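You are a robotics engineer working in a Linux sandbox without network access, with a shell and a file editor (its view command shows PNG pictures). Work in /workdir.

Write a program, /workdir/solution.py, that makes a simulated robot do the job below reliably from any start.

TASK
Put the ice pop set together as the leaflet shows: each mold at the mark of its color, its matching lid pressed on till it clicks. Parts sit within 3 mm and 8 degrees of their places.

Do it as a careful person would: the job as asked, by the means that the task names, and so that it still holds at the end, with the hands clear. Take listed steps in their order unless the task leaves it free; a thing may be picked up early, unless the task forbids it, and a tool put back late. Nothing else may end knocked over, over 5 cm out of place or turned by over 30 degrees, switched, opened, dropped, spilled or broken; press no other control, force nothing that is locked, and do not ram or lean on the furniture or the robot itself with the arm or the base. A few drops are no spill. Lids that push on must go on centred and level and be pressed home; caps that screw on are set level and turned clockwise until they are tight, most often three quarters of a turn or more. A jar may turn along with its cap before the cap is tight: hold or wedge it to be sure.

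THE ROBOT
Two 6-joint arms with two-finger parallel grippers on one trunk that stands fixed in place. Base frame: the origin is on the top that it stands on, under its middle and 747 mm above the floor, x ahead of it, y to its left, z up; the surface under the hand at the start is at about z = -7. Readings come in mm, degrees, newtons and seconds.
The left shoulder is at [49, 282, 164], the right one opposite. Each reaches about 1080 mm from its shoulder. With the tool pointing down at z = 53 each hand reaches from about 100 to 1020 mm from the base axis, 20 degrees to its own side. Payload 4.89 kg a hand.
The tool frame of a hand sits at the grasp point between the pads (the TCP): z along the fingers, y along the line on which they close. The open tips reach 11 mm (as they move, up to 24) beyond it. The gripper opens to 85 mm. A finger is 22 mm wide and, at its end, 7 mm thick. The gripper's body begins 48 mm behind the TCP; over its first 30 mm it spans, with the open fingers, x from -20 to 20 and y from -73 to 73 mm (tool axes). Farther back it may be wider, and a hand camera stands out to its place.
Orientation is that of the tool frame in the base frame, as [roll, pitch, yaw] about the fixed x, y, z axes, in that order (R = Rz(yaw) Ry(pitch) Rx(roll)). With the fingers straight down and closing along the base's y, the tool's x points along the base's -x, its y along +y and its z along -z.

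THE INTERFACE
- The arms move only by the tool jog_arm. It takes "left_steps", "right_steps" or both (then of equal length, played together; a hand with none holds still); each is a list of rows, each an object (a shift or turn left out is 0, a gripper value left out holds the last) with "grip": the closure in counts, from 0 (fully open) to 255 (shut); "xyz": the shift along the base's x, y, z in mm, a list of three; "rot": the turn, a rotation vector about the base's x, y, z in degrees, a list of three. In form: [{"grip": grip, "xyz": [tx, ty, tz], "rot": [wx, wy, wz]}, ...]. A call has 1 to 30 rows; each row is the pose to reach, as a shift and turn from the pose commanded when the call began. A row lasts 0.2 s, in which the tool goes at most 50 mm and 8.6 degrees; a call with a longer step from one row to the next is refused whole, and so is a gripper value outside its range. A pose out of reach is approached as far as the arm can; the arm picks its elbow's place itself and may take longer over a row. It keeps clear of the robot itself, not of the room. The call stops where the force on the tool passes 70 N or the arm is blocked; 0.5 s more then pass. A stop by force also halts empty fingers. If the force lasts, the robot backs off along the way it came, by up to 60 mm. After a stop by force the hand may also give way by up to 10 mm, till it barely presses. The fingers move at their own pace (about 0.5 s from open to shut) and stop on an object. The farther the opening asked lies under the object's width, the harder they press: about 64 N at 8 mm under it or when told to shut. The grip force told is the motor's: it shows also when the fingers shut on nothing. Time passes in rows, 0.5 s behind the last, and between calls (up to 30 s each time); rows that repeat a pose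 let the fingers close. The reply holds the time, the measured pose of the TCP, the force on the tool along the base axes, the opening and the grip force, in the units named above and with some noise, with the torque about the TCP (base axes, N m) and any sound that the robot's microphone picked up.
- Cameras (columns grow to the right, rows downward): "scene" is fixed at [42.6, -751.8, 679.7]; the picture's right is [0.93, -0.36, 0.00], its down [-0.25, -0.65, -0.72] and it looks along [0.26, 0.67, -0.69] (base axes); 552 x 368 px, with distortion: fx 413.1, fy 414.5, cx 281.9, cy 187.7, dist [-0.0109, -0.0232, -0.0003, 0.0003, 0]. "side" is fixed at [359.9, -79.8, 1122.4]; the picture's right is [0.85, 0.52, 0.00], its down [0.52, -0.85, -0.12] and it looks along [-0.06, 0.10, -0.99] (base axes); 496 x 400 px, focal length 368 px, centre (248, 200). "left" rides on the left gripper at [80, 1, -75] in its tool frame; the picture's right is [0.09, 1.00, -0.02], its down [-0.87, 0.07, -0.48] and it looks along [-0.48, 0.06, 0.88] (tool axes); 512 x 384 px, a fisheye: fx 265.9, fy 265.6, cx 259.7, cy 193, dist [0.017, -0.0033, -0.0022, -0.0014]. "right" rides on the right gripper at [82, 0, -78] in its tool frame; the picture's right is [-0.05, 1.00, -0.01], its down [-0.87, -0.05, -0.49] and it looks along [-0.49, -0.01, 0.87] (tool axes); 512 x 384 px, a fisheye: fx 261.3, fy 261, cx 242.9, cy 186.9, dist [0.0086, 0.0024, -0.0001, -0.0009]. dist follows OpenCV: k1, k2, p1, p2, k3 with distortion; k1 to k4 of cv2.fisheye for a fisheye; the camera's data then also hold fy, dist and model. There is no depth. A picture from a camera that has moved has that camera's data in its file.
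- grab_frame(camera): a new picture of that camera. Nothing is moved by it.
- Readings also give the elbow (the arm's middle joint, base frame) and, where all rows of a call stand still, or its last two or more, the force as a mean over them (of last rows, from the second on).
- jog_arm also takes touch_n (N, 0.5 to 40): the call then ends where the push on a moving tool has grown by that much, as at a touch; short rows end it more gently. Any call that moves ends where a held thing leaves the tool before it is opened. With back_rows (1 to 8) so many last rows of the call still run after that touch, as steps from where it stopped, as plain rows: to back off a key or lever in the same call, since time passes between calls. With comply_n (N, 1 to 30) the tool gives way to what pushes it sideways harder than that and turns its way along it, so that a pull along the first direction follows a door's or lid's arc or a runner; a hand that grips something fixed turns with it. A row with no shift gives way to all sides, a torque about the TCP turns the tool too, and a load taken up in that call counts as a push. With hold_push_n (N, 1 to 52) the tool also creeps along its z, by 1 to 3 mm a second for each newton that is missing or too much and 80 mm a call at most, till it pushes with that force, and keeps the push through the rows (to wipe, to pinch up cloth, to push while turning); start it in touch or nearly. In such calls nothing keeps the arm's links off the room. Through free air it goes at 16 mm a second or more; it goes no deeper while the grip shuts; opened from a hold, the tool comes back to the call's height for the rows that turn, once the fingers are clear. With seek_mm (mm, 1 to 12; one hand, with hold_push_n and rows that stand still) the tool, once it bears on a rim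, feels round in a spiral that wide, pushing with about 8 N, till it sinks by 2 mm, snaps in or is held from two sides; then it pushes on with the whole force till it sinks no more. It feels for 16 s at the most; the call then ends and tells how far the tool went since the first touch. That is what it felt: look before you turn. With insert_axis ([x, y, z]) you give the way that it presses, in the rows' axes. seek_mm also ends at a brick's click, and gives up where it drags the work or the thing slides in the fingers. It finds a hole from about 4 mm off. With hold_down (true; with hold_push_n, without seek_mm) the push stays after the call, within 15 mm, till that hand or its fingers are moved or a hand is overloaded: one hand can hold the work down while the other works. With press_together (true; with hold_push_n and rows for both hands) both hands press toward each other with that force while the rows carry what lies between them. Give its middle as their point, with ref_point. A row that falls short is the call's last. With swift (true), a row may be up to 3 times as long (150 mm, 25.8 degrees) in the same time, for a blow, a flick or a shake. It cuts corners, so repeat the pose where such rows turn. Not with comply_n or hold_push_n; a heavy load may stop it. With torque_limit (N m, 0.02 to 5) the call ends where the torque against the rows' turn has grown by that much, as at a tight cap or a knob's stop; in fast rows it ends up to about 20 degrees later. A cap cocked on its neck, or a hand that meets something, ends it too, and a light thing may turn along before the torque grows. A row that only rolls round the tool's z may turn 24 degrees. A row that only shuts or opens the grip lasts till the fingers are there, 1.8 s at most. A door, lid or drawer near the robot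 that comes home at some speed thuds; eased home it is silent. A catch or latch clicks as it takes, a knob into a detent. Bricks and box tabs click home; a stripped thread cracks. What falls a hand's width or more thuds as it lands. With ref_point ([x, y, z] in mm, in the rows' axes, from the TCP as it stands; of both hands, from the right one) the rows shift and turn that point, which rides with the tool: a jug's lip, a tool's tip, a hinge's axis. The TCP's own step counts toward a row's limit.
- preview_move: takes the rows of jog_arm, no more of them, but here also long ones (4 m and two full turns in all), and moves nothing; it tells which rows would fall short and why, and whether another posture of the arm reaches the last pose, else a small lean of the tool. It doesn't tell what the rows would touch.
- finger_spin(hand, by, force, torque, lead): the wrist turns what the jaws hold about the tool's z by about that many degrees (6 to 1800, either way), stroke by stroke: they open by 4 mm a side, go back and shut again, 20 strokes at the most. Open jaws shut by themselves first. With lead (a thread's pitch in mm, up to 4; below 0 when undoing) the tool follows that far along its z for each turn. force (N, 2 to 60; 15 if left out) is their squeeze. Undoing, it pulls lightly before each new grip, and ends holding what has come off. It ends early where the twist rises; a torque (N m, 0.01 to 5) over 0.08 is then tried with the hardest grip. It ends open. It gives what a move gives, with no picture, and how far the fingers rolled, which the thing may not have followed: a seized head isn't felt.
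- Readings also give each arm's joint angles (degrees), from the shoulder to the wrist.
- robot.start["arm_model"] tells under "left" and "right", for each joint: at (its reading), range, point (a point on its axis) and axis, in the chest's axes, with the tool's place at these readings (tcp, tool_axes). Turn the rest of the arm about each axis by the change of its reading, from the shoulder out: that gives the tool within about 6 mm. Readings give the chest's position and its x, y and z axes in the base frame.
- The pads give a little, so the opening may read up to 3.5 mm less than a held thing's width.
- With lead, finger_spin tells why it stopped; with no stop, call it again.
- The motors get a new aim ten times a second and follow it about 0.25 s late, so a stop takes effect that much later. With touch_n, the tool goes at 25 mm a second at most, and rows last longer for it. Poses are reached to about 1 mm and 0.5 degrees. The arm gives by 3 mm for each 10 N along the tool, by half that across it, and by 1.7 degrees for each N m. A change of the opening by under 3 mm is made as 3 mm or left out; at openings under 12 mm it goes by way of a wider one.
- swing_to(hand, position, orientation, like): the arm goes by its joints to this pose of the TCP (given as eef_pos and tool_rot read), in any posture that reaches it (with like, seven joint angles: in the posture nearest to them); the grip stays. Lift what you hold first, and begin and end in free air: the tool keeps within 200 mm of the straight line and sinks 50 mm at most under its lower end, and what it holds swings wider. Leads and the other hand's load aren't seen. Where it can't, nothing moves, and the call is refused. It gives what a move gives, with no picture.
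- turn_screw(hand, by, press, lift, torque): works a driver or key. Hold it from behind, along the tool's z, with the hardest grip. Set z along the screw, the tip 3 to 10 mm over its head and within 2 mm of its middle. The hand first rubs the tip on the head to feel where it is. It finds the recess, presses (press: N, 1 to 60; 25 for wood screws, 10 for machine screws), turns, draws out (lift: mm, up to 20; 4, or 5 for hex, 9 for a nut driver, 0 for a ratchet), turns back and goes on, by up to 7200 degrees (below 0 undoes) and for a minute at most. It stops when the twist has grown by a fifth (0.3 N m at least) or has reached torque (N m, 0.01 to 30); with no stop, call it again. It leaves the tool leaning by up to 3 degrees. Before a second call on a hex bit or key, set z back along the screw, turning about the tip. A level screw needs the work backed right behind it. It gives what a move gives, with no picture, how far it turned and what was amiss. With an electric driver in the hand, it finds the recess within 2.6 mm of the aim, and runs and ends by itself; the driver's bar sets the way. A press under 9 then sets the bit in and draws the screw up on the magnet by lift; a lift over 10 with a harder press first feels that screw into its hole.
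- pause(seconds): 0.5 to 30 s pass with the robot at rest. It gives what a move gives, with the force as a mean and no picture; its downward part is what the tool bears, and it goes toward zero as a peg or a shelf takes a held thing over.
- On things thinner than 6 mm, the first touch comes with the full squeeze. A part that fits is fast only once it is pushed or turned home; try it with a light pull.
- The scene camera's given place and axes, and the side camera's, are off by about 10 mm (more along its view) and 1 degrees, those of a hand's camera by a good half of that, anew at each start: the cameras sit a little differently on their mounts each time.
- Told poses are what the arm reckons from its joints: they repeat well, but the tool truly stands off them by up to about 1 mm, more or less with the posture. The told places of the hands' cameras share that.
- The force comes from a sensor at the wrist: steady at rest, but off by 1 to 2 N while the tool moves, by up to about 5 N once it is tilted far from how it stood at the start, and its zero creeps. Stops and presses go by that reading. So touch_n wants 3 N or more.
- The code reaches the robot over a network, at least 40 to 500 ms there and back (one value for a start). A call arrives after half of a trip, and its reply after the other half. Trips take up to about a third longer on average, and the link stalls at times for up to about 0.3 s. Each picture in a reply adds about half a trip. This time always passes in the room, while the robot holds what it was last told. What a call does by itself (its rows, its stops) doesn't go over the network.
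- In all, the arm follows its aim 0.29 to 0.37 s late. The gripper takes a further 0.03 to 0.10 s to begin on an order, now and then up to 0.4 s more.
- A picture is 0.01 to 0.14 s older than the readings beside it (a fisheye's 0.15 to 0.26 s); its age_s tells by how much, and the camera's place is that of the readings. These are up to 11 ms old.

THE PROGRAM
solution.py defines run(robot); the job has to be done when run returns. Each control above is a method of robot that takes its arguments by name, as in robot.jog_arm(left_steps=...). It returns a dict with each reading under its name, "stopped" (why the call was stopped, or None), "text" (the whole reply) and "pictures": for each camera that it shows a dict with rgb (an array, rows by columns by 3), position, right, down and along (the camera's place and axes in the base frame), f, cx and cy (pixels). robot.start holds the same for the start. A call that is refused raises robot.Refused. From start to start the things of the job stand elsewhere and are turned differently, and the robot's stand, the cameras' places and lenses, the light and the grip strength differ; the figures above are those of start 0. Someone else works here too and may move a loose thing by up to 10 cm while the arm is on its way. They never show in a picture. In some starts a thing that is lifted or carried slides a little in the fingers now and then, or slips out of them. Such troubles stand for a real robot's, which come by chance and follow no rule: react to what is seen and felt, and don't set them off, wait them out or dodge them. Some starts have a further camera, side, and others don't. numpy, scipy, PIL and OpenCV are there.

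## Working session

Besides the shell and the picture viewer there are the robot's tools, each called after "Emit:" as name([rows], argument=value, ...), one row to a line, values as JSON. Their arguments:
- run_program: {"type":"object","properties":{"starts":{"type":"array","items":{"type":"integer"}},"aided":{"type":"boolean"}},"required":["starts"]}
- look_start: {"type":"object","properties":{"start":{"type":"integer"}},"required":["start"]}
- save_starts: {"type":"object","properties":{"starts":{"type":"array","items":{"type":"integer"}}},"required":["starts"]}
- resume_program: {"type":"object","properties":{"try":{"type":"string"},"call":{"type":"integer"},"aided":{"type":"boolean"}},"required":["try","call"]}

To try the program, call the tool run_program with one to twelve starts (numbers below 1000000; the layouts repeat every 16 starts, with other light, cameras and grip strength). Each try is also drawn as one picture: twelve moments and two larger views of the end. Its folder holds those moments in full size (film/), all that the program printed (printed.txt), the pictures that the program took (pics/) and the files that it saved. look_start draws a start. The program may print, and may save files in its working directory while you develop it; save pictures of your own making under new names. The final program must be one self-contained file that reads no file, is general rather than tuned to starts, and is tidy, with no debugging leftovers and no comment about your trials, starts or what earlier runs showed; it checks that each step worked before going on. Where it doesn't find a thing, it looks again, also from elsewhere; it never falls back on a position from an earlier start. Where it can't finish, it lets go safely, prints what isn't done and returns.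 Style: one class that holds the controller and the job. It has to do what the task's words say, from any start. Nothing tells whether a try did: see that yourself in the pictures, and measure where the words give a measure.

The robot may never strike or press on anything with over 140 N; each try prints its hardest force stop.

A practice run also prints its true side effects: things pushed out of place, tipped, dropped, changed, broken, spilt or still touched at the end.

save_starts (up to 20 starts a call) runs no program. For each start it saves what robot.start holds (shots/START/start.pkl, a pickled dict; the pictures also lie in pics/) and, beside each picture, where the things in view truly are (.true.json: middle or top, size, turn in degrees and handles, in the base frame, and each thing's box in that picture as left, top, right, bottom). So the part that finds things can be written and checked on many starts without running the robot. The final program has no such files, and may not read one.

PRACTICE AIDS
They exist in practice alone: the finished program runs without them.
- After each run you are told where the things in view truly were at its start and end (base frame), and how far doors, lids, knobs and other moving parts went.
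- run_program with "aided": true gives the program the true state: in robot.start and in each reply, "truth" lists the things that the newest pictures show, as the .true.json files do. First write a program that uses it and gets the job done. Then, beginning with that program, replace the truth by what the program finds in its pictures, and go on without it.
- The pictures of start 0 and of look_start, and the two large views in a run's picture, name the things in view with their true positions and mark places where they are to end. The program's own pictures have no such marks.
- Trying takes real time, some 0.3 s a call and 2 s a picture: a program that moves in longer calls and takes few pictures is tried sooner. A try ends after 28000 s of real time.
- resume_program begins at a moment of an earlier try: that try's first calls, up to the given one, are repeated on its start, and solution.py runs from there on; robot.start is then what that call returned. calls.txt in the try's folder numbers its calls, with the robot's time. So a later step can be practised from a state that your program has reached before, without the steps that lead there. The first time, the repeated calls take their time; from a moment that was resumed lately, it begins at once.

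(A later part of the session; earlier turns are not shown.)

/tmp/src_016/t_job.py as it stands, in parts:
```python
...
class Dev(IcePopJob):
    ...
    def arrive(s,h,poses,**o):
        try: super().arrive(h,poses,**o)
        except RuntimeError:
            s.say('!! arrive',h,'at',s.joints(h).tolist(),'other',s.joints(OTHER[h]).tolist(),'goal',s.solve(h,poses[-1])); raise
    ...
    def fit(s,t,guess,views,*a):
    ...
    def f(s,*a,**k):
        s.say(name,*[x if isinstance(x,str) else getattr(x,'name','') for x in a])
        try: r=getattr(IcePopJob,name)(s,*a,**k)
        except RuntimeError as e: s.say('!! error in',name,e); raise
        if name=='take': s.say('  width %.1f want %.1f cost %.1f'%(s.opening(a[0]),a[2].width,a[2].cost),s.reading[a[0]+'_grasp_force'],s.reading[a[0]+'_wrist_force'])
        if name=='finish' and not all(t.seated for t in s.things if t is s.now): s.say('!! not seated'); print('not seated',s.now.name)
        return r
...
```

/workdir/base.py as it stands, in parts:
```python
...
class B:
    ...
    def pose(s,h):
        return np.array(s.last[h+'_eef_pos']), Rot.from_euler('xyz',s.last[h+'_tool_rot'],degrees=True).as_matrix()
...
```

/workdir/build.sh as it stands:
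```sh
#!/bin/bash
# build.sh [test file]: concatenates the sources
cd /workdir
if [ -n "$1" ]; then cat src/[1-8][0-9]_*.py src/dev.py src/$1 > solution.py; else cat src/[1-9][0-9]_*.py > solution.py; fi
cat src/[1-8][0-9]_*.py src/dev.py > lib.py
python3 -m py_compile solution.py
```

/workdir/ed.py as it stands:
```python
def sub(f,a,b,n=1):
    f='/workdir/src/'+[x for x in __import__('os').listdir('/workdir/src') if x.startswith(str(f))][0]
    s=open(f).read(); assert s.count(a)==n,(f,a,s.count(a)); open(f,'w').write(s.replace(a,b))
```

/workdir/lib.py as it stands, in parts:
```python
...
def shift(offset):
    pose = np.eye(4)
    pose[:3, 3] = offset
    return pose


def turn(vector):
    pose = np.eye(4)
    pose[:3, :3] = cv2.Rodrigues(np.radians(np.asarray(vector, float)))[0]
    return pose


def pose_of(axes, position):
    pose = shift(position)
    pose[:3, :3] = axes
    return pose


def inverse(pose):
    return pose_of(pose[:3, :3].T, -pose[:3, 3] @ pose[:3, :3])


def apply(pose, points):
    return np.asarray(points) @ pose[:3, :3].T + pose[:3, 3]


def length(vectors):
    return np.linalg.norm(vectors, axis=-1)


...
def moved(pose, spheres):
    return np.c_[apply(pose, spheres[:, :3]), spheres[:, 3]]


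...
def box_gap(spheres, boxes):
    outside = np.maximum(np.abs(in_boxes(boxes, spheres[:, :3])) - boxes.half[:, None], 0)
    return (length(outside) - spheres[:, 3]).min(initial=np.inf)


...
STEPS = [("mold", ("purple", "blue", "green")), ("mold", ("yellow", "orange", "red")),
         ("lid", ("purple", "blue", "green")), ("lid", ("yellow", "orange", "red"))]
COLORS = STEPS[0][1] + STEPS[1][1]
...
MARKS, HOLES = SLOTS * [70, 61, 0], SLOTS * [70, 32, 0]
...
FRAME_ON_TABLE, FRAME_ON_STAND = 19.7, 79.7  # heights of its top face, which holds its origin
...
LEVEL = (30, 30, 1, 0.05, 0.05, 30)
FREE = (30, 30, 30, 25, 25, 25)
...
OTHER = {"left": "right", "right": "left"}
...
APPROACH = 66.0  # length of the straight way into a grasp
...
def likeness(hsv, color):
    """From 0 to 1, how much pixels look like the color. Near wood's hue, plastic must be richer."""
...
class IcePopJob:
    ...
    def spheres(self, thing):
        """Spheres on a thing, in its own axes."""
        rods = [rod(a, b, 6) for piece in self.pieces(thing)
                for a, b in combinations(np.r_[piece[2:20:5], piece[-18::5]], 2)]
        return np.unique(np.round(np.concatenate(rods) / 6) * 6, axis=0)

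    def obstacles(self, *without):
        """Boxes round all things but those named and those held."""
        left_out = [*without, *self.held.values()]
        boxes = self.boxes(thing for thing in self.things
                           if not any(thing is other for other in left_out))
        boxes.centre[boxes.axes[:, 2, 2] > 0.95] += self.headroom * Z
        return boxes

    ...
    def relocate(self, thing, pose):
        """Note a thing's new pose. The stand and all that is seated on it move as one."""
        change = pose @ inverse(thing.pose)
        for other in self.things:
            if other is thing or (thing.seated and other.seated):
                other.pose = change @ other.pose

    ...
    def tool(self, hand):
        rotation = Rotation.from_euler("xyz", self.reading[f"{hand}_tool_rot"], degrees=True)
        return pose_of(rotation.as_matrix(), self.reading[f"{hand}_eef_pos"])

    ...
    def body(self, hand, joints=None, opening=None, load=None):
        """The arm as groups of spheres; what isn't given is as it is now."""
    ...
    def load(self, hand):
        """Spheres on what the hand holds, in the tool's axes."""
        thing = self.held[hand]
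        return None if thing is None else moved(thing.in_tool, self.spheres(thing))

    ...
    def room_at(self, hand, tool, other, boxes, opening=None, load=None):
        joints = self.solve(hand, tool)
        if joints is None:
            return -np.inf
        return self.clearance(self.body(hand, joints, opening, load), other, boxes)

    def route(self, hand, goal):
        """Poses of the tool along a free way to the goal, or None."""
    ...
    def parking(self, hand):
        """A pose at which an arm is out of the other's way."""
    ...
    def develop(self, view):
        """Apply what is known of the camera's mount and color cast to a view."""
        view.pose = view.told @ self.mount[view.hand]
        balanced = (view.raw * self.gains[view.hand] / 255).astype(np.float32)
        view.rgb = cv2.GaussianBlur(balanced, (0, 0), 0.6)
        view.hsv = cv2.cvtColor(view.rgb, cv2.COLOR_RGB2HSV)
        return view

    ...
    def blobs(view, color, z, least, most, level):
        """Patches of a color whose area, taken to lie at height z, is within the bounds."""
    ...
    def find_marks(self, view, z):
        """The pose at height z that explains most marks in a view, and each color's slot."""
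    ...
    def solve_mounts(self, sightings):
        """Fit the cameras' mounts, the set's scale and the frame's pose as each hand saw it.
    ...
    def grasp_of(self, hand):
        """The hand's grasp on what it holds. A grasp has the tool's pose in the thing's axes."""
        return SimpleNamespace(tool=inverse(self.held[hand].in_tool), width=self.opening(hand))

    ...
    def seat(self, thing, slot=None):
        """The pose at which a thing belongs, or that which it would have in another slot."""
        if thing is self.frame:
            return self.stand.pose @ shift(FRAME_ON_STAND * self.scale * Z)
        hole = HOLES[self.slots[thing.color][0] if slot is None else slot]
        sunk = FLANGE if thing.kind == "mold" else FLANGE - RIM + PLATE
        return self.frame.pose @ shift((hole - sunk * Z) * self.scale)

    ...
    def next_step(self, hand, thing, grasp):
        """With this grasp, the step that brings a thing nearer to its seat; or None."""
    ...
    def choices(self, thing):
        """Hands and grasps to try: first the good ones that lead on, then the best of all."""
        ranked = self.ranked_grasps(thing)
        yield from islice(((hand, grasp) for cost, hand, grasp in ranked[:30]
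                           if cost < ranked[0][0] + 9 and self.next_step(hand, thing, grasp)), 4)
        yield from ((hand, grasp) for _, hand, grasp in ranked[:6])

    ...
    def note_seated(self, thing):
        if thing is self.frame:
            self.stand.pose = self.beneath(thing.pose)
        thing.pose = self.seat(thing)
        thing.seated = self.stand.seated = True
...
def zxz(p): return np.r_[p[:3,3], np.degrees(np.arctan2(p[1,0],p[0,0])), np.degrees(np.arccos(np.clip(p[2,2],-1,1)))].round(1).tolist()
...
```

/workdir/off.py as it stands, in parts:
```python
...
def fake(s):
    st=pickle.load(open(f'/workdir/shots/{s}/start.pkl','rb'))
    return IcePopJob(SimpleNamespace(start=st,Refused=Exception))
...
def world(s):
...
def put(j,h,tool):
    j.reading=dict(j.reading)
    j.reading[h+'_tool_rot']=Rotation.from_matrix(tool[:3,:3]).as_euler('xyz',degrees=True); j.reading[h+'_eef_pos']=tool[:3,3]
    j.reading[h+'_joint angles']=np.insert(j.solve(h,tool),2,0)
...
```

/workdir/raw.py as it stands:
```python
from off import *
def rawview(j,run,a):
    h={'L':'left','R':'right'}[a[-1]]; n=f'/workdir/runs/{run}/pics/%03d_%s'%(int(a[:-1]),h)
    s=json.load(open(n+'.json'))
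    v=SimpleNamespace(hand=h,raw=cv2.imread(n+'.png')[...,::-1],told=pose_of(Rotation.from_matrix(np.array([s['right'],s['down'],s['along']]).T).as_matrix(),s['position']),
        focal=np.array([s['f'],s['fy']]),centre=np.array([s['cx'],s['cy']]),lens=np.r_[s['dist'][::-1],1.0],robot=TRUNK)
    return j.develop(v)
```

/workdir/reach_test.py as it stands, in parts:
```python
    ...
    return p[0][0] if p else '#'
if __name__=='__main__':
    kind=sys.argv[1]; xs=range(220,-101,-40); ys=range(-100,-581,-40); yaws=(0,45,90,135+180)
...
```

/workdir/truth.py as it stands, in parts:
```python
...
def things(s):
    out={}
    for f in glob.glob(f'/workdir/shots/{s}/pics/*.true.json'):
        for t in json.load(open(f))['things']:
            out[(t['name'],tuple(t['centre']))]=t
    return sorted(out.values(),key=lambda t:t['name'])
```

View /workdir/v/a.png

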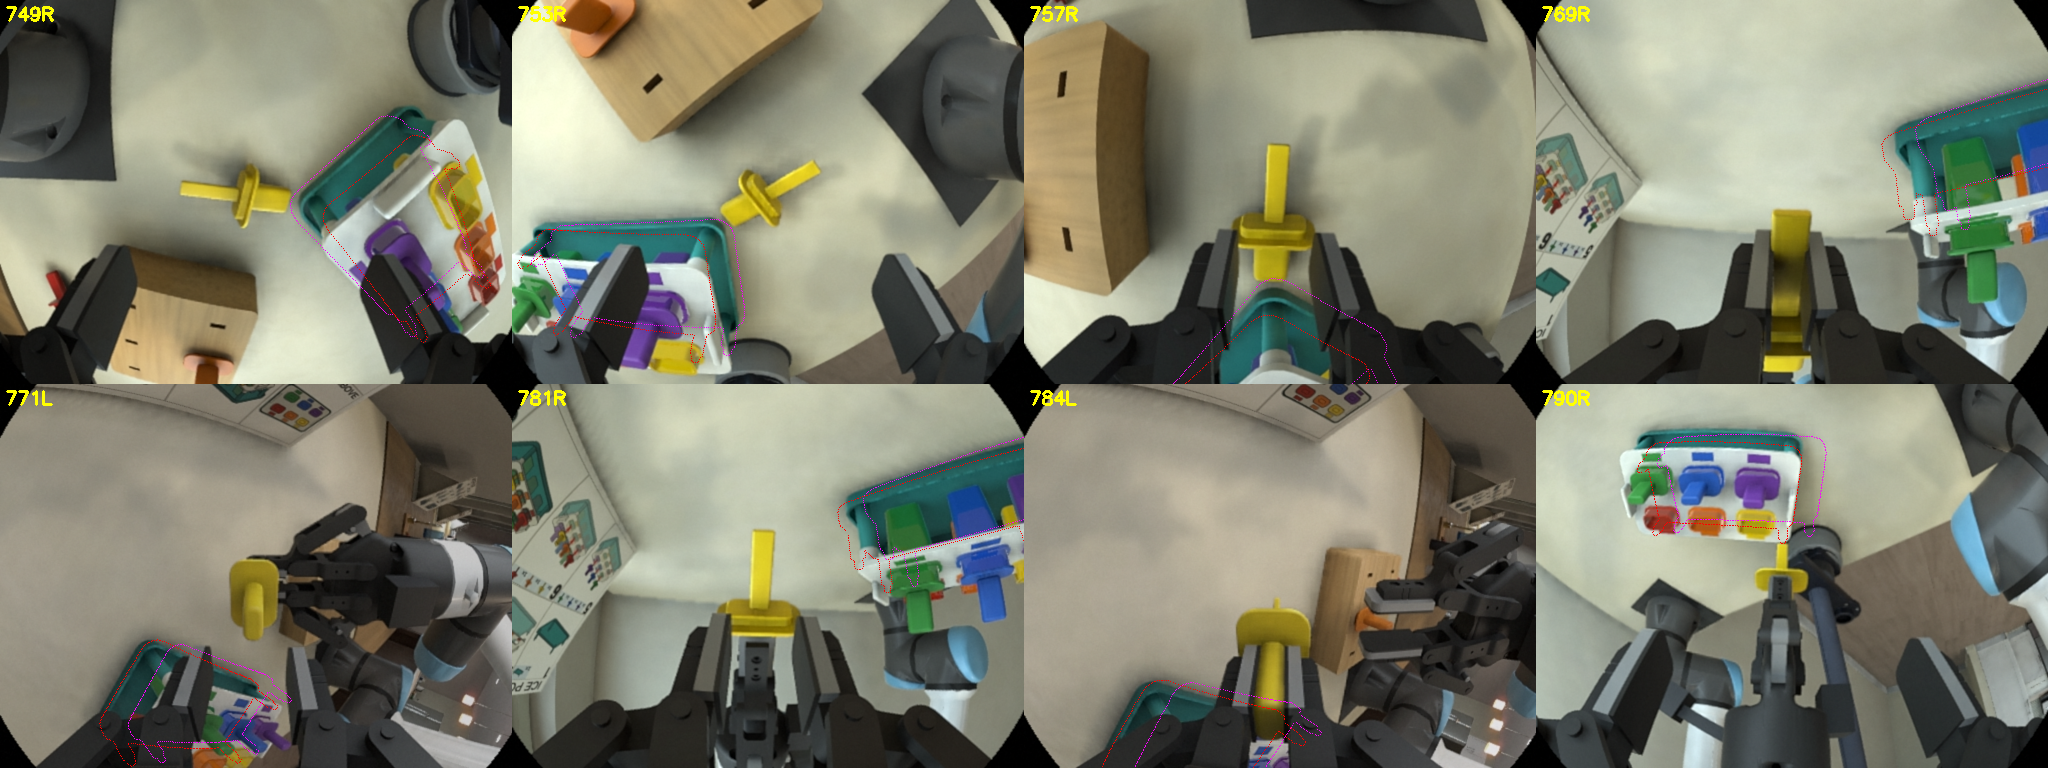

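```bash
cd /workdir && python3 - <<'E'
import glob,os
r='runs/032_start3211'
P=sorted(int(os.path.basename(f).split('_')[0]) for f in glob.glob(r+'/pics/*.png')); P=[p for p in P if p]
L=open(r+'/calls.txt').read().splitlines(); G=[l for l in L if 'grab' in l]
c=int(G[P.index(757)].split()[0]); print(len(P),len(G),c); print(*L[c-1:c+12],sep='\n')
E
cat > solution.py <<'E'
def run(robot):
    r = robot.start
    print(r["right_eef_pos"], r["right_tool_rot"], r["right_wrist_force"], r["left_eef_pos"])
    for t in robot.grab_frame(camera="right")["truth"]:
        if t["name"] in ("ice pop stand", "mold frame"):
            print(t["name"], t["centre"], t["yaw"], t["tilt"])
E
```

```text
241 241 695
695 1330.3 s grab_frame
696 1334.4 s jog_arm
697 1335.7 s jog_arm
698 1337.1 s jog_arm
699 1338.4 s jog_arm
700 1340.1 s jog_arm
701 1342.3 s jog_arm
702 1345.6 s jog_arm
703 1349.5 s jog_arm
704 1350.9 s jog_arm
705 1357.5 s jog_arm
706 1358.7 s pause
707 1359.0 s grab_frame
```

```bash
cd /workdir && sed -i 's/camera="right"/camera="scene"/' solution.py && cat > /tmp/k2.py <<'E'
import sys; sys.path.insert(0,'/workdir')
from raw import *
def setup():
    j=world(11)
    order=['red','orange','yellow','green','blue','purple']
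    j.slots={c:[k] for k,c in enumerate(order)}
    j.frame.pose=j.seat(j.frame); j.note_seated(j.frame)
    lids=[j.parts['lid',c].pose for c in COLORS]
    for c in COLORS: j.note_seated(j.parts['mold',c])
    for c in COLORS[:3]: j.note_seated(j.parts['lid',c])
    near=lambda p:min(lids,key=lambda q:length(apply(q,48*Z)[:2]-p))
    j.parts['lid','yellow'].pose=near([162,-206]); j.parts['lid','orange'].pose=near([339,-232]); j.parts['lid','red'].pose=near([327,-429])
    put(j,'left',j.parking('left'))
    return j
if __name__=='__main__':
    j=setup(); t=j.parts['lid','yellow']
    hand,g=next(j.choices(t)); tool=t.pose@g.tool; print(hand,tool,apply(tool@shift(-66*Z),[82,0,-78]))
    put(j,hand,tool); j.reading[hand+'_width']=11.5; t.in_tool=inverse(g.tool); j.held[hand]=t
    o,b,l=j.body('left'),j.obstacles(),j.load(hand)
    print('back along fingers',[round(float(j.room_at(hand,tool@shift(-d*Z),o,b,load=l)),1) for d in(10,20,30,40,50,66)])
    print('straight up',[round(float(j.room_at(hand,shift(d*Z)@tool,o,b,load=l)),1) for d in(10,20,30,40,50,66)])
    put(j,hand,tool@shift(-66*Z)); t.pose=j.tool(hand)@t.in_tool
    st=j.next_step(hand,t,j.grasp_of(hand)); P=j.route(hand,st.args[1]@inverse(t.in_tool))
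    for p in P[:14]: print(p[:3,3].round(),round(float(box_gap(moved(p,l),b)),1))
E
cd /tmp && python3 k2.py
```

```text
right [[  -0.18   -0.98   -0.05  157.43]
 [  -0.94    0.19   -0.27 -228.36]
 [   0.28    0.     -0.96   33.58]
 [   0.      0.      0.      1.  ]] [ 149.96 -266.77  194.61]
back along fingers [-4.2, -1.1, 0.5, -2.2, -5.5, -6.0]
straight up [-1.8, 2.0, 8.7, 8.7, 7.1, 3.0]
[ 162. -210.  113.] -4.2
[ 162. -210.  130.] 12.5
[ 161. -211.  147.] 24.2
[ 180. -196.  156.] 18.4
[ 201. -183.  166.] 20.1
[ 222. -170.  176.] 29.5
[ 243. -158.  186.] 41.3
[ 266. -147.  197.] 53.4
[ 288. -136.  207.] 68.9
[ 312. -127.  218.] 84.5
[ 335. -119.  229.] 100.1
[ 359. -112.  240.] 117.4
[ 383. -105.  251.] 137.7
[ 408. -100.  263.] 160.3
```

Emit:
resume_program(try="032_start3211", call=701, aided=true)

```text
start 3211: the program ran to its end; ended at 1343 s after 1 calls; force stops 0; side effects: pop lid yellow is still touched; picture: runs/033_start3211/film.png
truly, at the start (base frame, mm): ice pop stand middle [204.0, -20.0, 32.0], turned -134.0 degrees; mold frame middle [458.0, -41.0, 17.0], turned -90.0 degrees; ice pop mold middle [201.0, 195.0, 12.0], turned -136.0 degrees; ice pop mold middle [417.0, 299.0, 12.0], turned -57.0 degrees; ice pop mold middle [326.0, 463.0, 12.0], turned -126.0 degrees; ice pop mold middle [448.0, 453.0, 12.0], turned -94.0 degrees; ice pop mold middle [333.0, 183.0, 12.0], turned -67.0 degrees; ice pop mold middle [287.0, 331.0, 12.0], turned -122.0 degrees; stick lid middle [327.0, -429.0, 16.0], turned -66.0 degrees; stick lid middle [339.0, -232.0, 53.0], turned -101.0 degrees; stick lid middle [162.0, -206.0, 16.0], turned 169.0 degrees; stick lid middle [261.0, -427.0, 16.0], turned -180.0 degrees; stick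 lid middle [508.0, -293.0, 16.0], turned 141.0 degrees; stick lid middle [399.0, -243.0, 53.0], turned 78.0 degrees; ice pop set leaflet middle [688.0, -10.0, 122.0], turned -99.0 degrees; drying block middle [331.0, -274.0, 26.0], turned -101.0 degrees
truly, at the end (base frame, mm): ice pop stand middle [205.0, -17.0, 32.0], turned -134.0 degrees; mold frame middle [206.0, -16.0, 76.0], turned -134.0 degrees; ice pop mold middle [231.0, 54.0, 51.0], turned 45.0 degrees; ice pop mold middle [183.0, 5.0, 52.0], turned 46.0 degrees; ice pop mold middle [136.0, -44.0, 53.0], turned 46.0 degrees; ice pop mold middle [276.0, 11.0, 51.0], turned 46.0 degrees; ice pop mold middle [228.0, -38.0, 52.0], turned 46.0 degrees; ice pop mold middle [180.0, -88.0, 53.0], turned 44.0 degrees; stick lid middle [327.0, -429.0, 16.0], turned -66.0 degrees; stick lid middle [339.0, -232.0, 53.0], turned -101.0 degrees; stick lid middle [166.0, -188.0, 78.0], turned 169.0 degrees; stick lid middle [276.0, 11.0, 87.0], turned 46.0 degrees; stick lid middle [228.0, -38.0, 88.0], turned -134.0 degrees; stick lid middle [181.0, -87.0, 89.0], turned -134.0 degrees; drying block middle [331.0, -274.0, 26.0], turned -101.0 degrees
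[163.1, -205.9, 96.0] [179.6, -16.3, -100.8] [0.1, 0.0, -2.2] [399.8, 400.0, 460.1]
ice pop stand [205.0, -17.0, 32.0] -134.0 0
mold frame [206.0, -16.0, 76.0] -134.0 1
```

```bash
cd /workdir && python3 - <<'E'
from ed import sub
sub(60,'''        way_out = thing.pose[:3, 2] if thing.pose[2, 2] > 0.8 else -self.tool(hand)[:3, 2]
        self.arrive(hand, [shift(APPROACH * way_out) @ self.tool(hand)], step=15)
''','''        self.arrive(hand, [shift(APPROACH * self.way_up(hand)) @ self.tool(hand)], step=15)
''')
sub(50,'''    def seat(self, thing, slot=None):
''','''    def way_up(self, hand):
        """The direction in which to lift a thing: along its axis if it stands, or else the freest."""
        thing, tool = self.held[hand], self.tool(hand)
        if thing.pose[2, 2] > 0.8:
            return thing.pose[:3, 2]
        other, boxes, load = self.body(OTHER[hand]), self.obstacles(), self.load(hand)
        slanted = [apply(turn(heading * Z) @ turn(25 * Y), Z) for heading in range(0, 360, 45)]
        return max([-tool[:3, 2], Z, *slanted], key=lambda way: sum(
            min(self.room_at(hand, shift(far * way) @ tool, other, boxes, load=load), far / 5)
            for far in np.linspace(10, APPROACH, 6)))

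    def seat(self, thing, slot=None):
''')
sub(40,'''        if thing is self.frame:
            guesses = [self.find_marks(view, self.table + z)[0] for view in views for z in (20, 50, 80)]
            if thing.seated:
                guesses = [thing.pose] + [self.find_marks(view, thing.pose[2, 3])[0] for view in views]
            fits = [self.fit(thing, pose, views, LEVEL if thing.seated else FREE, 16)
                    for pose in guesses if pose is not None]
        else:
''','''        if thing is self.frame:
            fits = self.spot_frame(views)
        else:
''')
sub(30,'''    def overlap(self, blob, thing, pose):
''','''    def spot_frame(self, views):
        """Fits of the frame wherever its marks show and, last of all, where it was."""
        frame, fits = self.frame, []
        heights = [frame.pose[2, 3]] if frame.seated else self.table + np.array([20, 50, 80])
        for guess in [self.find_marks(view, z)[0] for view in views for z in heights] + [frame.pose]:
            if guess is not None:
                self.relocate(frame, guess)
                fits.append(self.fit(frame, guess, views, LEVEL if frame.seated else FREE, 16))
        return fits

    def overlap(self, blob, thing, pose):
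''')
sub(30,'''                if len(near) >= 4 and merit > best[0]:''','''                if len(near) >= (3 if self.frame.seated else 4) and merit > best[0]:''')
E
./build.sh t_job.py; cat > /tmp/k3.py <<'E'
from k2 import *
R='032_start3211'
for pair in('797R 801R','817R 822R','835R 839R','856R 860R','873R 877R','935R 939R'):
    j=setup(); p0=j.frame.pose.copy(); views=[rawview(j,R,a) for a in pair.split()]
    out=[]
    for vv in (views[:1],views[1:]):
        out.append([(round(f.score,2),zxz(f.pose)[:4]) for f in j.spot_frame(vv)])
    print(pair,out,np.abs(j.frame.pose-p0).max()<1e-6)
# lifts in all layouts, with the set built up
for s in LAYOUTS+[34,45 if 0 else 1645,1693]:
    j=world(s); j.slots={c:[k] for k,c in enumerate(['red','orange','yellow','green','blue','purple'])}
    j.frame.pose=j.seat(j.frame); j.note_seated(j.frame); out=[]
    for kind,cols in STEPS:
        for c in cols:
            t=j.parts[kind,c]
            if t.pose is not None and t.pose[2,2]<0.8 and box_gap(moved(t.pose,j.spheres(t)),j.obstacles(t))<35:
                ch=next(j.choices(t),None)
                if ch:
                    hand,g=ch; tool=t.pose@g.tool; put(j,hand,tool); put(j,OTHER[hand],j.parking(OTHER[hand])); j.reading[hand+'_width']=g.width; t.in_tool=inverse(g.tool); j.held[hand]=t
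                    o,b,l=j.body(OTHER[hand]),j.obstacles(),j.load(hand); w=j.way_up(hand)
                    r=[round(float(min(j.room_at(hand,shift(d*u)@tool,o,b,load=l) for d in(20,30,40,50,66)))) for u in(-tool[:3,2],w)]
                    if r[0]<8 or r[1]<8: out.append((t.name,r))
                    j.held[hand]=None; t.in_tool=None
            if t.pose is None: t.pose=np.eye(4)
            j.note_seated(t)
    print(s,out,flush=True)
E
cd /tmp && time python3 k3.py
```

```text
797R 801R [[(np.float64(0.09), [215.0, -6.7, 75.1, -134.9])], [(np.float64(0.19), [219.9, -2.4, 74.9, -137.3])]] True
817R 822R [[(np.float64(0.08), [216.2, -6.6, 75.1, -133.9])], [(np.float64(0.19), [220.2, -2.1, 74.9, -137.1])]] True
835R 839R [[(np.float64(0.07), [208.8, -10.6, 75.0, -136.2])], [(np.float64(0.2), [219.8, -1.9, 74.9, -137.3])]] True
856R 860R [[(np.float64(0.2), [212.7, -5.5, 75.1, -136.4])], [(np.float64(0.22), [221.0, -0.7, 75.0, -137.0])]] True
873R 877R [[(np.float64(0.11), [214.0, -6.2, 75.1, -135.7])], [(np.float64(0.18), [220.1, -2.0, 74.9, -137.4])]] True
935R 939R [[(np.float64(0.08), [216.1, -6.5, 75.1, -134.0])], [(np.float64(0.16), [219.5, -2.8, 74.9, -137.6])]] True
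0 [('green lid', [-6, 19])]
1 [('blue lid', [4, 8])]
18 [('blue lid', [-4, 2]), ('yellow lid', [-6, -6]), ('red lid', [-4, -1])]
3 [('orange lid', [4, 9])]
4 [('yellow lid', [3, 15])]
5 []
6 []
7 []
8 []
9 [('orange lid', [-1, 7])]
10 [('blue lid', [7, 11])]
11 [('yellow lid', [-6, 8])]
12 [('purple lid', [0, 7])]
13 [('blue lid', [6, 6]), ('orange lid', [0, 7])]
14 []
15 []
34 []
1645 [('blue lid', [5, 11]), ('orange lid', [-1, 7])]
1693 [('blue lid', [5, 11]), ('orange lid', [-1, 6])]
real	1m33.096s
user	1m32.356s
sys	0m0.136s
```

```bash
cd /tmp && cat > k4.py <<'E'
from k2 import *
R='032_start3211'; j=setup(); ims=[]
for a in '797R 801R 805R 817R'.split():
    v=rawview(j,R,a)
    smooth = cv2.blur(v.raw, (5, 5)).reshape(-1, 3); white = smooth[smooth.min(1) >= np.percentile(smooth.min(1), 99)].mean(0)
    j.gains['right']=white.mean()/white; j.develop(v)
    z=j.frame.pose[2,3]
    print(a,[(b.color,b.point[:2].round().tolist(),int(b.size)) for c in COLORS for b in j.blobs(v,c,z,90,650,.25) if length(b.point[:2]-[222,15])<150],j.find_marks(v,z)[1])
    m=np.max([likeness(v.hsv,c)>0.25 for c in COLORS],0)
    ims.append(cv2.resize((v.raw[...,::-1]*(0.3+0.7*m[...,None])).astype(np.uint8)[60:310,100:380],None,fx=1.7,fy=1.7,interpolation=0))
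cv2.imwrite('/workdir/v/a.png',np.hstack(ims))
print(apply(shift([222,15,75])@turn(-137*Z),MARKS*j.scale).round())
E
python3 k4.py
```

```text
797R [('green', [148.0, -14.0], 92), ('yellow', [119.0, 13.0], 274), ('orange', [173.0, 63.0], 226)] {}
801R [('purple', [220.0, -84.0], 245), ('blue', [274.0, -33.0], 278), ('green', [328.0, 17.0], 262)] {'green': [3], 'blue': [4], 'purple': [5]}
805R [] {}
817R [('green', [147.0, -14.0], 89), ('yellow', [119.0, 14.0], 278), ('orange', [173.0, 64.0], 224)] {}
[[231. 105.  75.]
 [181.  59.  75.]
 [131.  12.  75.]
 [313.  18.  75.]
 [263. -29.  75.]
 [213. -75.  75.]]
```

View /workdir/v/a.png

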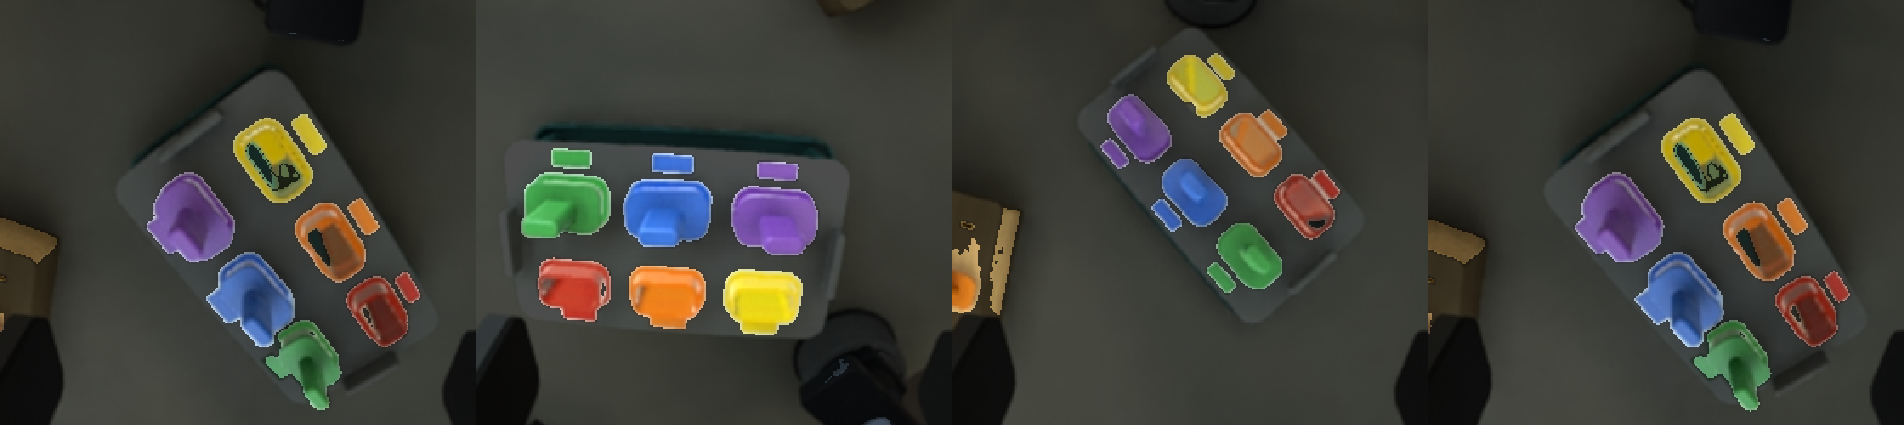

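```bash
cd /workdir && python3 - <<'E'
from ed import sub
sub(30,'''        """Fits of the frame wherever its marks show and, last of all, where it was."""
        frame, fits = self.frame, []
        heights = [frame.pose[2, 3]] if frame.seated else self.table + np.array([20, 50, 80])
        for guess in [self.find_marks(view, z)[0] for view in views for z in heights] + [frame.pose]:
            if guess is not None:
                self.relocate(frame, guess)
                fits.append(self.fit(frame, guess, views, LEVEL if frame.seated else FREE, 16))
        return fits
''','''        """Fits of the frame. As its marks merge with molds, a seated one is sought all round, too."""
        frame, last, fits = self.frame, self.frame.pose, []
        heights = [last[2, 3]] if frame.seated else self.table + np.array([20, 50, 80])
        guesses = [self.find_marks(view, z)[0] for view in views for z in heights]
        if frame.seated:
            guesses += [shift([x, y, 0]) @ last for x, y in product(range(-100, 101, 20), repeat=2)]
        for guess in guesses:
            if guess is not None:
                self.relocate(frame, guess)
                fits.append(self.fit(frame, guess, views, LEVEL if frame.seated else FREE, 16))
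        self.relocate(frame, last)
        return fits
''')
sub(30,'''(3 if self.frame.seated else 4)''','''(2 if self.frame.seated else 4)''')
E
./build.sh t_job.py; cat > /tmp/k3.py <<'E'
from k2 import *
import os
R='032_start3211'
P=sorted((int(os.path.basename(f).split('_')[0]),'L' if 'left' in f else 'R') for f in glob.glob(f'/workdir/runs/{R}/pics/*.png'))
c=fake(11); c.slots={k:[i] for i,k in enumerate(['red','orange','yellow','green','blue','purple'])}
Rs=[p for p in P if p[0] and p[1]=='R'][:9]; seen=[]
for n,_ in Rs:
    v=rawview(c,R,f'{n}R')
    if n==Rs[0][0]:
        s=cv2.blur(v.raw,(5,5)).reshape(-1,3); w=s[s.min(1)>=np.percentile(s.min(1),99)].mean(0); c.gains['right']=w.mean()/w; c.develop(v)
    pose,_=c.find_marks(v,c.table+FRAME_ON_TABLE)
    if pose is not None:
        f=c.fit(c.frame,pose,[v],FREE,12)
        if f.score>.7: seen.append((v,f.pose))
sol,sc,worst=c.solve_mounts({'right':seen}); print(len(seen),sc,worst)
for pair in('797R 801R','817R 822R','835R 839R','856R 860R','873R 877R','935R 939R','973R 978R','1012R 1016R','1075R 1079R'):
    j=setup(); j.mount['right']=sol[0][0]; j.gains=c.gains; p0=j.frame.pose.copy(); views=[rawview(j,R,a) for a in pair.split()]
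    t=time.time(); F=j.spot_frame(views); b=max((f for f in F if f.score>.62),key=lambda f:f.merit)
    print(pair,round(b.score,2),zxz(b.pose)[:4],sum(f.score>.62 for f in F),'best wrong %.2f'%max(f.score for f in F if length(f.middle-b.middle)>8),np.abs(j.frame.pose-p0).max()<1e-6,round(time.time()-t,1))
E
cd /tmp && time python3 k3.py
```

```text
9 0.9718107108205012 0.24826564011667993
797R 801R 0.82 [222.7, 15.9, 74.6, -136.7] 3 best wrong 0.33 False 9.9
817R 822R 0.82 [222.6, 16.0, 74.5, -136.7] 3 best wrong 0.23 False 10.3
835R 839R 0.99 [222.6, 16.1, 74.7, -136.7] 4 best wrong 0.25 False 9.9
856R 860R 0.82 [222.7, 16.1, 74.7, -136.7] 3 best wrong 0.31 False 10.0
873R 877R 0.98 [222.8, 16.1, 74.8, -136.7] 4 best wrong 0.31 False 10.1
935R 939R 0.99 [222.6, 16.0, 74.7, -136.7] 1 best wrong 0.27 False 6.8/workdir/lib.py:108: RuntimeWarning: overflow encountered in matmul
  return (points - boxes.centre[:, None]) @ boxes.axes
/workdir/lib.py:119: RuntimeWarning: invalid value encountered in subtract
  course = in_boxes(boxes, points) - start + 1e-9
/workdir/lib.py:44: RuntimeWarning: overflow encountered in matmul
  return pose_of(pose[:3, :3].T, -pose[:3, 3] @ pose[:3, :3])
/workdir/lib.py:421: RuntimeWarning: invalid value encountered in matmul
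  change = pose @ inverse(thing.pose)
/workdir/lib.py:424: RuntimeWarning: overflow encountered in matmul
  other.pose = change @ other.pose
/workdir/lib.py:424: RuntimeWarning: invalid value encountered in matmul
  other.pose = change @ other.pose
/workdir/lib.py:48: RuntimeWarning: invalid value encountered in matmul
  return np.asarray(points) @ pose[:3, :3].T + pose[:3, 3]
/workdir/lib.py:108: RuntimeWarning: invalid value encountered in matmul
  return (points - boxes.centre[:, None]) @ boxes.axes
/workdir/lib.py:44: RuntimeWarning: invalid value encountered in matmul
  return pose_of(pose[:3, :3].T, -pose[:3, 3] @ pose[:3, :3])
Traceback (most recent call last):
  File "/tmp/k3.py", line 18, in <module>
    t=time.time(); F=j.spot_frame(views); b=max((f for f in F if f.score>.62),key=lambda f:f.merit)
                                            ~~~^^^^^^^^^^^^^^^^^^^^^^^^^^^^^^^^^^^^^^^^^^^^^^^^^^^^
ValueError: max() iterable argument is empty

real	1m4.957s
user	1m5.015s
sys	0m0.132s
```

```bash
cd /workdir && python3 - <<'E'
from ed import sub
sub(10,'''def inverse(pose):
    return pose_of(pose[:3, :3].T, -pose[:3, 3] @ pose[:3, :3])


''','')
sub(10,'''from scipy.optimize''','''from numpy.linalg import inv as inverse
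from scipy.optimize''')
E
./build.sh t_job.py; cd /tmp && time python3 k3.py; cat > k5.py <<'E'
from k2 import *
j=world(18); j.slots={c:[k] for k,c in enumerate(['red','orange','yellow','green','blue','purple'])}
print([(t['centre'],t['yaw'],t['tilt']) for t in truth.things(18) if t['name']=='stick lid'])
for c in COLORS:
    t=j.parts['lid',c]
    if t.pose is not None: print(c,apply(t.pose,48*Z).round(),[(o.name,round(float(box_gap(moved(t.pose,j.spheres(t)),j.boxes([o]))))) for o in j.things if o is not t and o.pose is not None and box_gap(moved(t.pose,j.spheres(t)),j.boxes([o]))<3])
E
python3 k5.py
```

```text
9 0.9718106545808536 0.24826603227546284
797R 801R 0.94 [222.7, 15.9, 74.7, -136.7] 3 best wrong 0.39 True 8.5
817R 822R 0.95 [222.6, 16.0, 74.5, -136.7] 3 best wrong 0.40 True 8.6
835R 839R 0.99 [222.5, 16.1, 74.7, -136.7] 4 best wrong 0.39 True 8.5
856R 860R 0.95 [222.7, 16.1, 74.7, -136.7] 3 best wrong 0.39 True 8.5
873R 877R 0.94 [222.8, 16.1, 74.8, -136.7] 3 best wrong 0.39 True 8.3
935R 939R 0.98 [222.6, 16.0, 74.7, -136.7] 4 best wrong 0.39 True 8.4
973R 978R 0.95 [222.6, 16.2, 74.4, -136.7] 3 best wrong 0.39 True 8.5
1012R 1016R 0.94 [222.5, 16.0, 74.6, -136.7] 3 best wrong 0.39 True 8.4
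1075R 1079R 0.96 [222.7, 16.1, 74.6, -136.7] 3 best wrong 0.38 True 8.6
[([346.0, -400.0, 25.0], 30.0, 111), ([467.0, -250.0, 15.0], 78.0, 106), ([252.0, -162.0, 25.0], -8.0, 111), ([34.0, -167.0, 15.0], 133.0, 106), ([380.0, -455.0, 15.0], 53.0, 106), ([295.0, -237.0, 54.0], 88.0, 0)]
purple [ 295. -237.   53.] [('wood block', -6)]
blue [ 379. -454.   15.] [('red lid', -6)]
green [  33. -168.   15.] []
yellow [ 252. -161.   25.] [('wood block', -6)]
orange [ 466. -250.   15.] []
red [ 345. -399.   25.] [('wood block', -6), ('blue lid', -6)]
real	1m17.609s
user	1m17.665s
sys	0m0.127s
```

```bash
cd /workdir && ./build.sh && diff solution_v3.py solution.py | grep -c '^[<>]'; grep -c "truth\|pickle\|Dev" solution.py; cp solution.py solution_v4.py
```

```text
41
0
```

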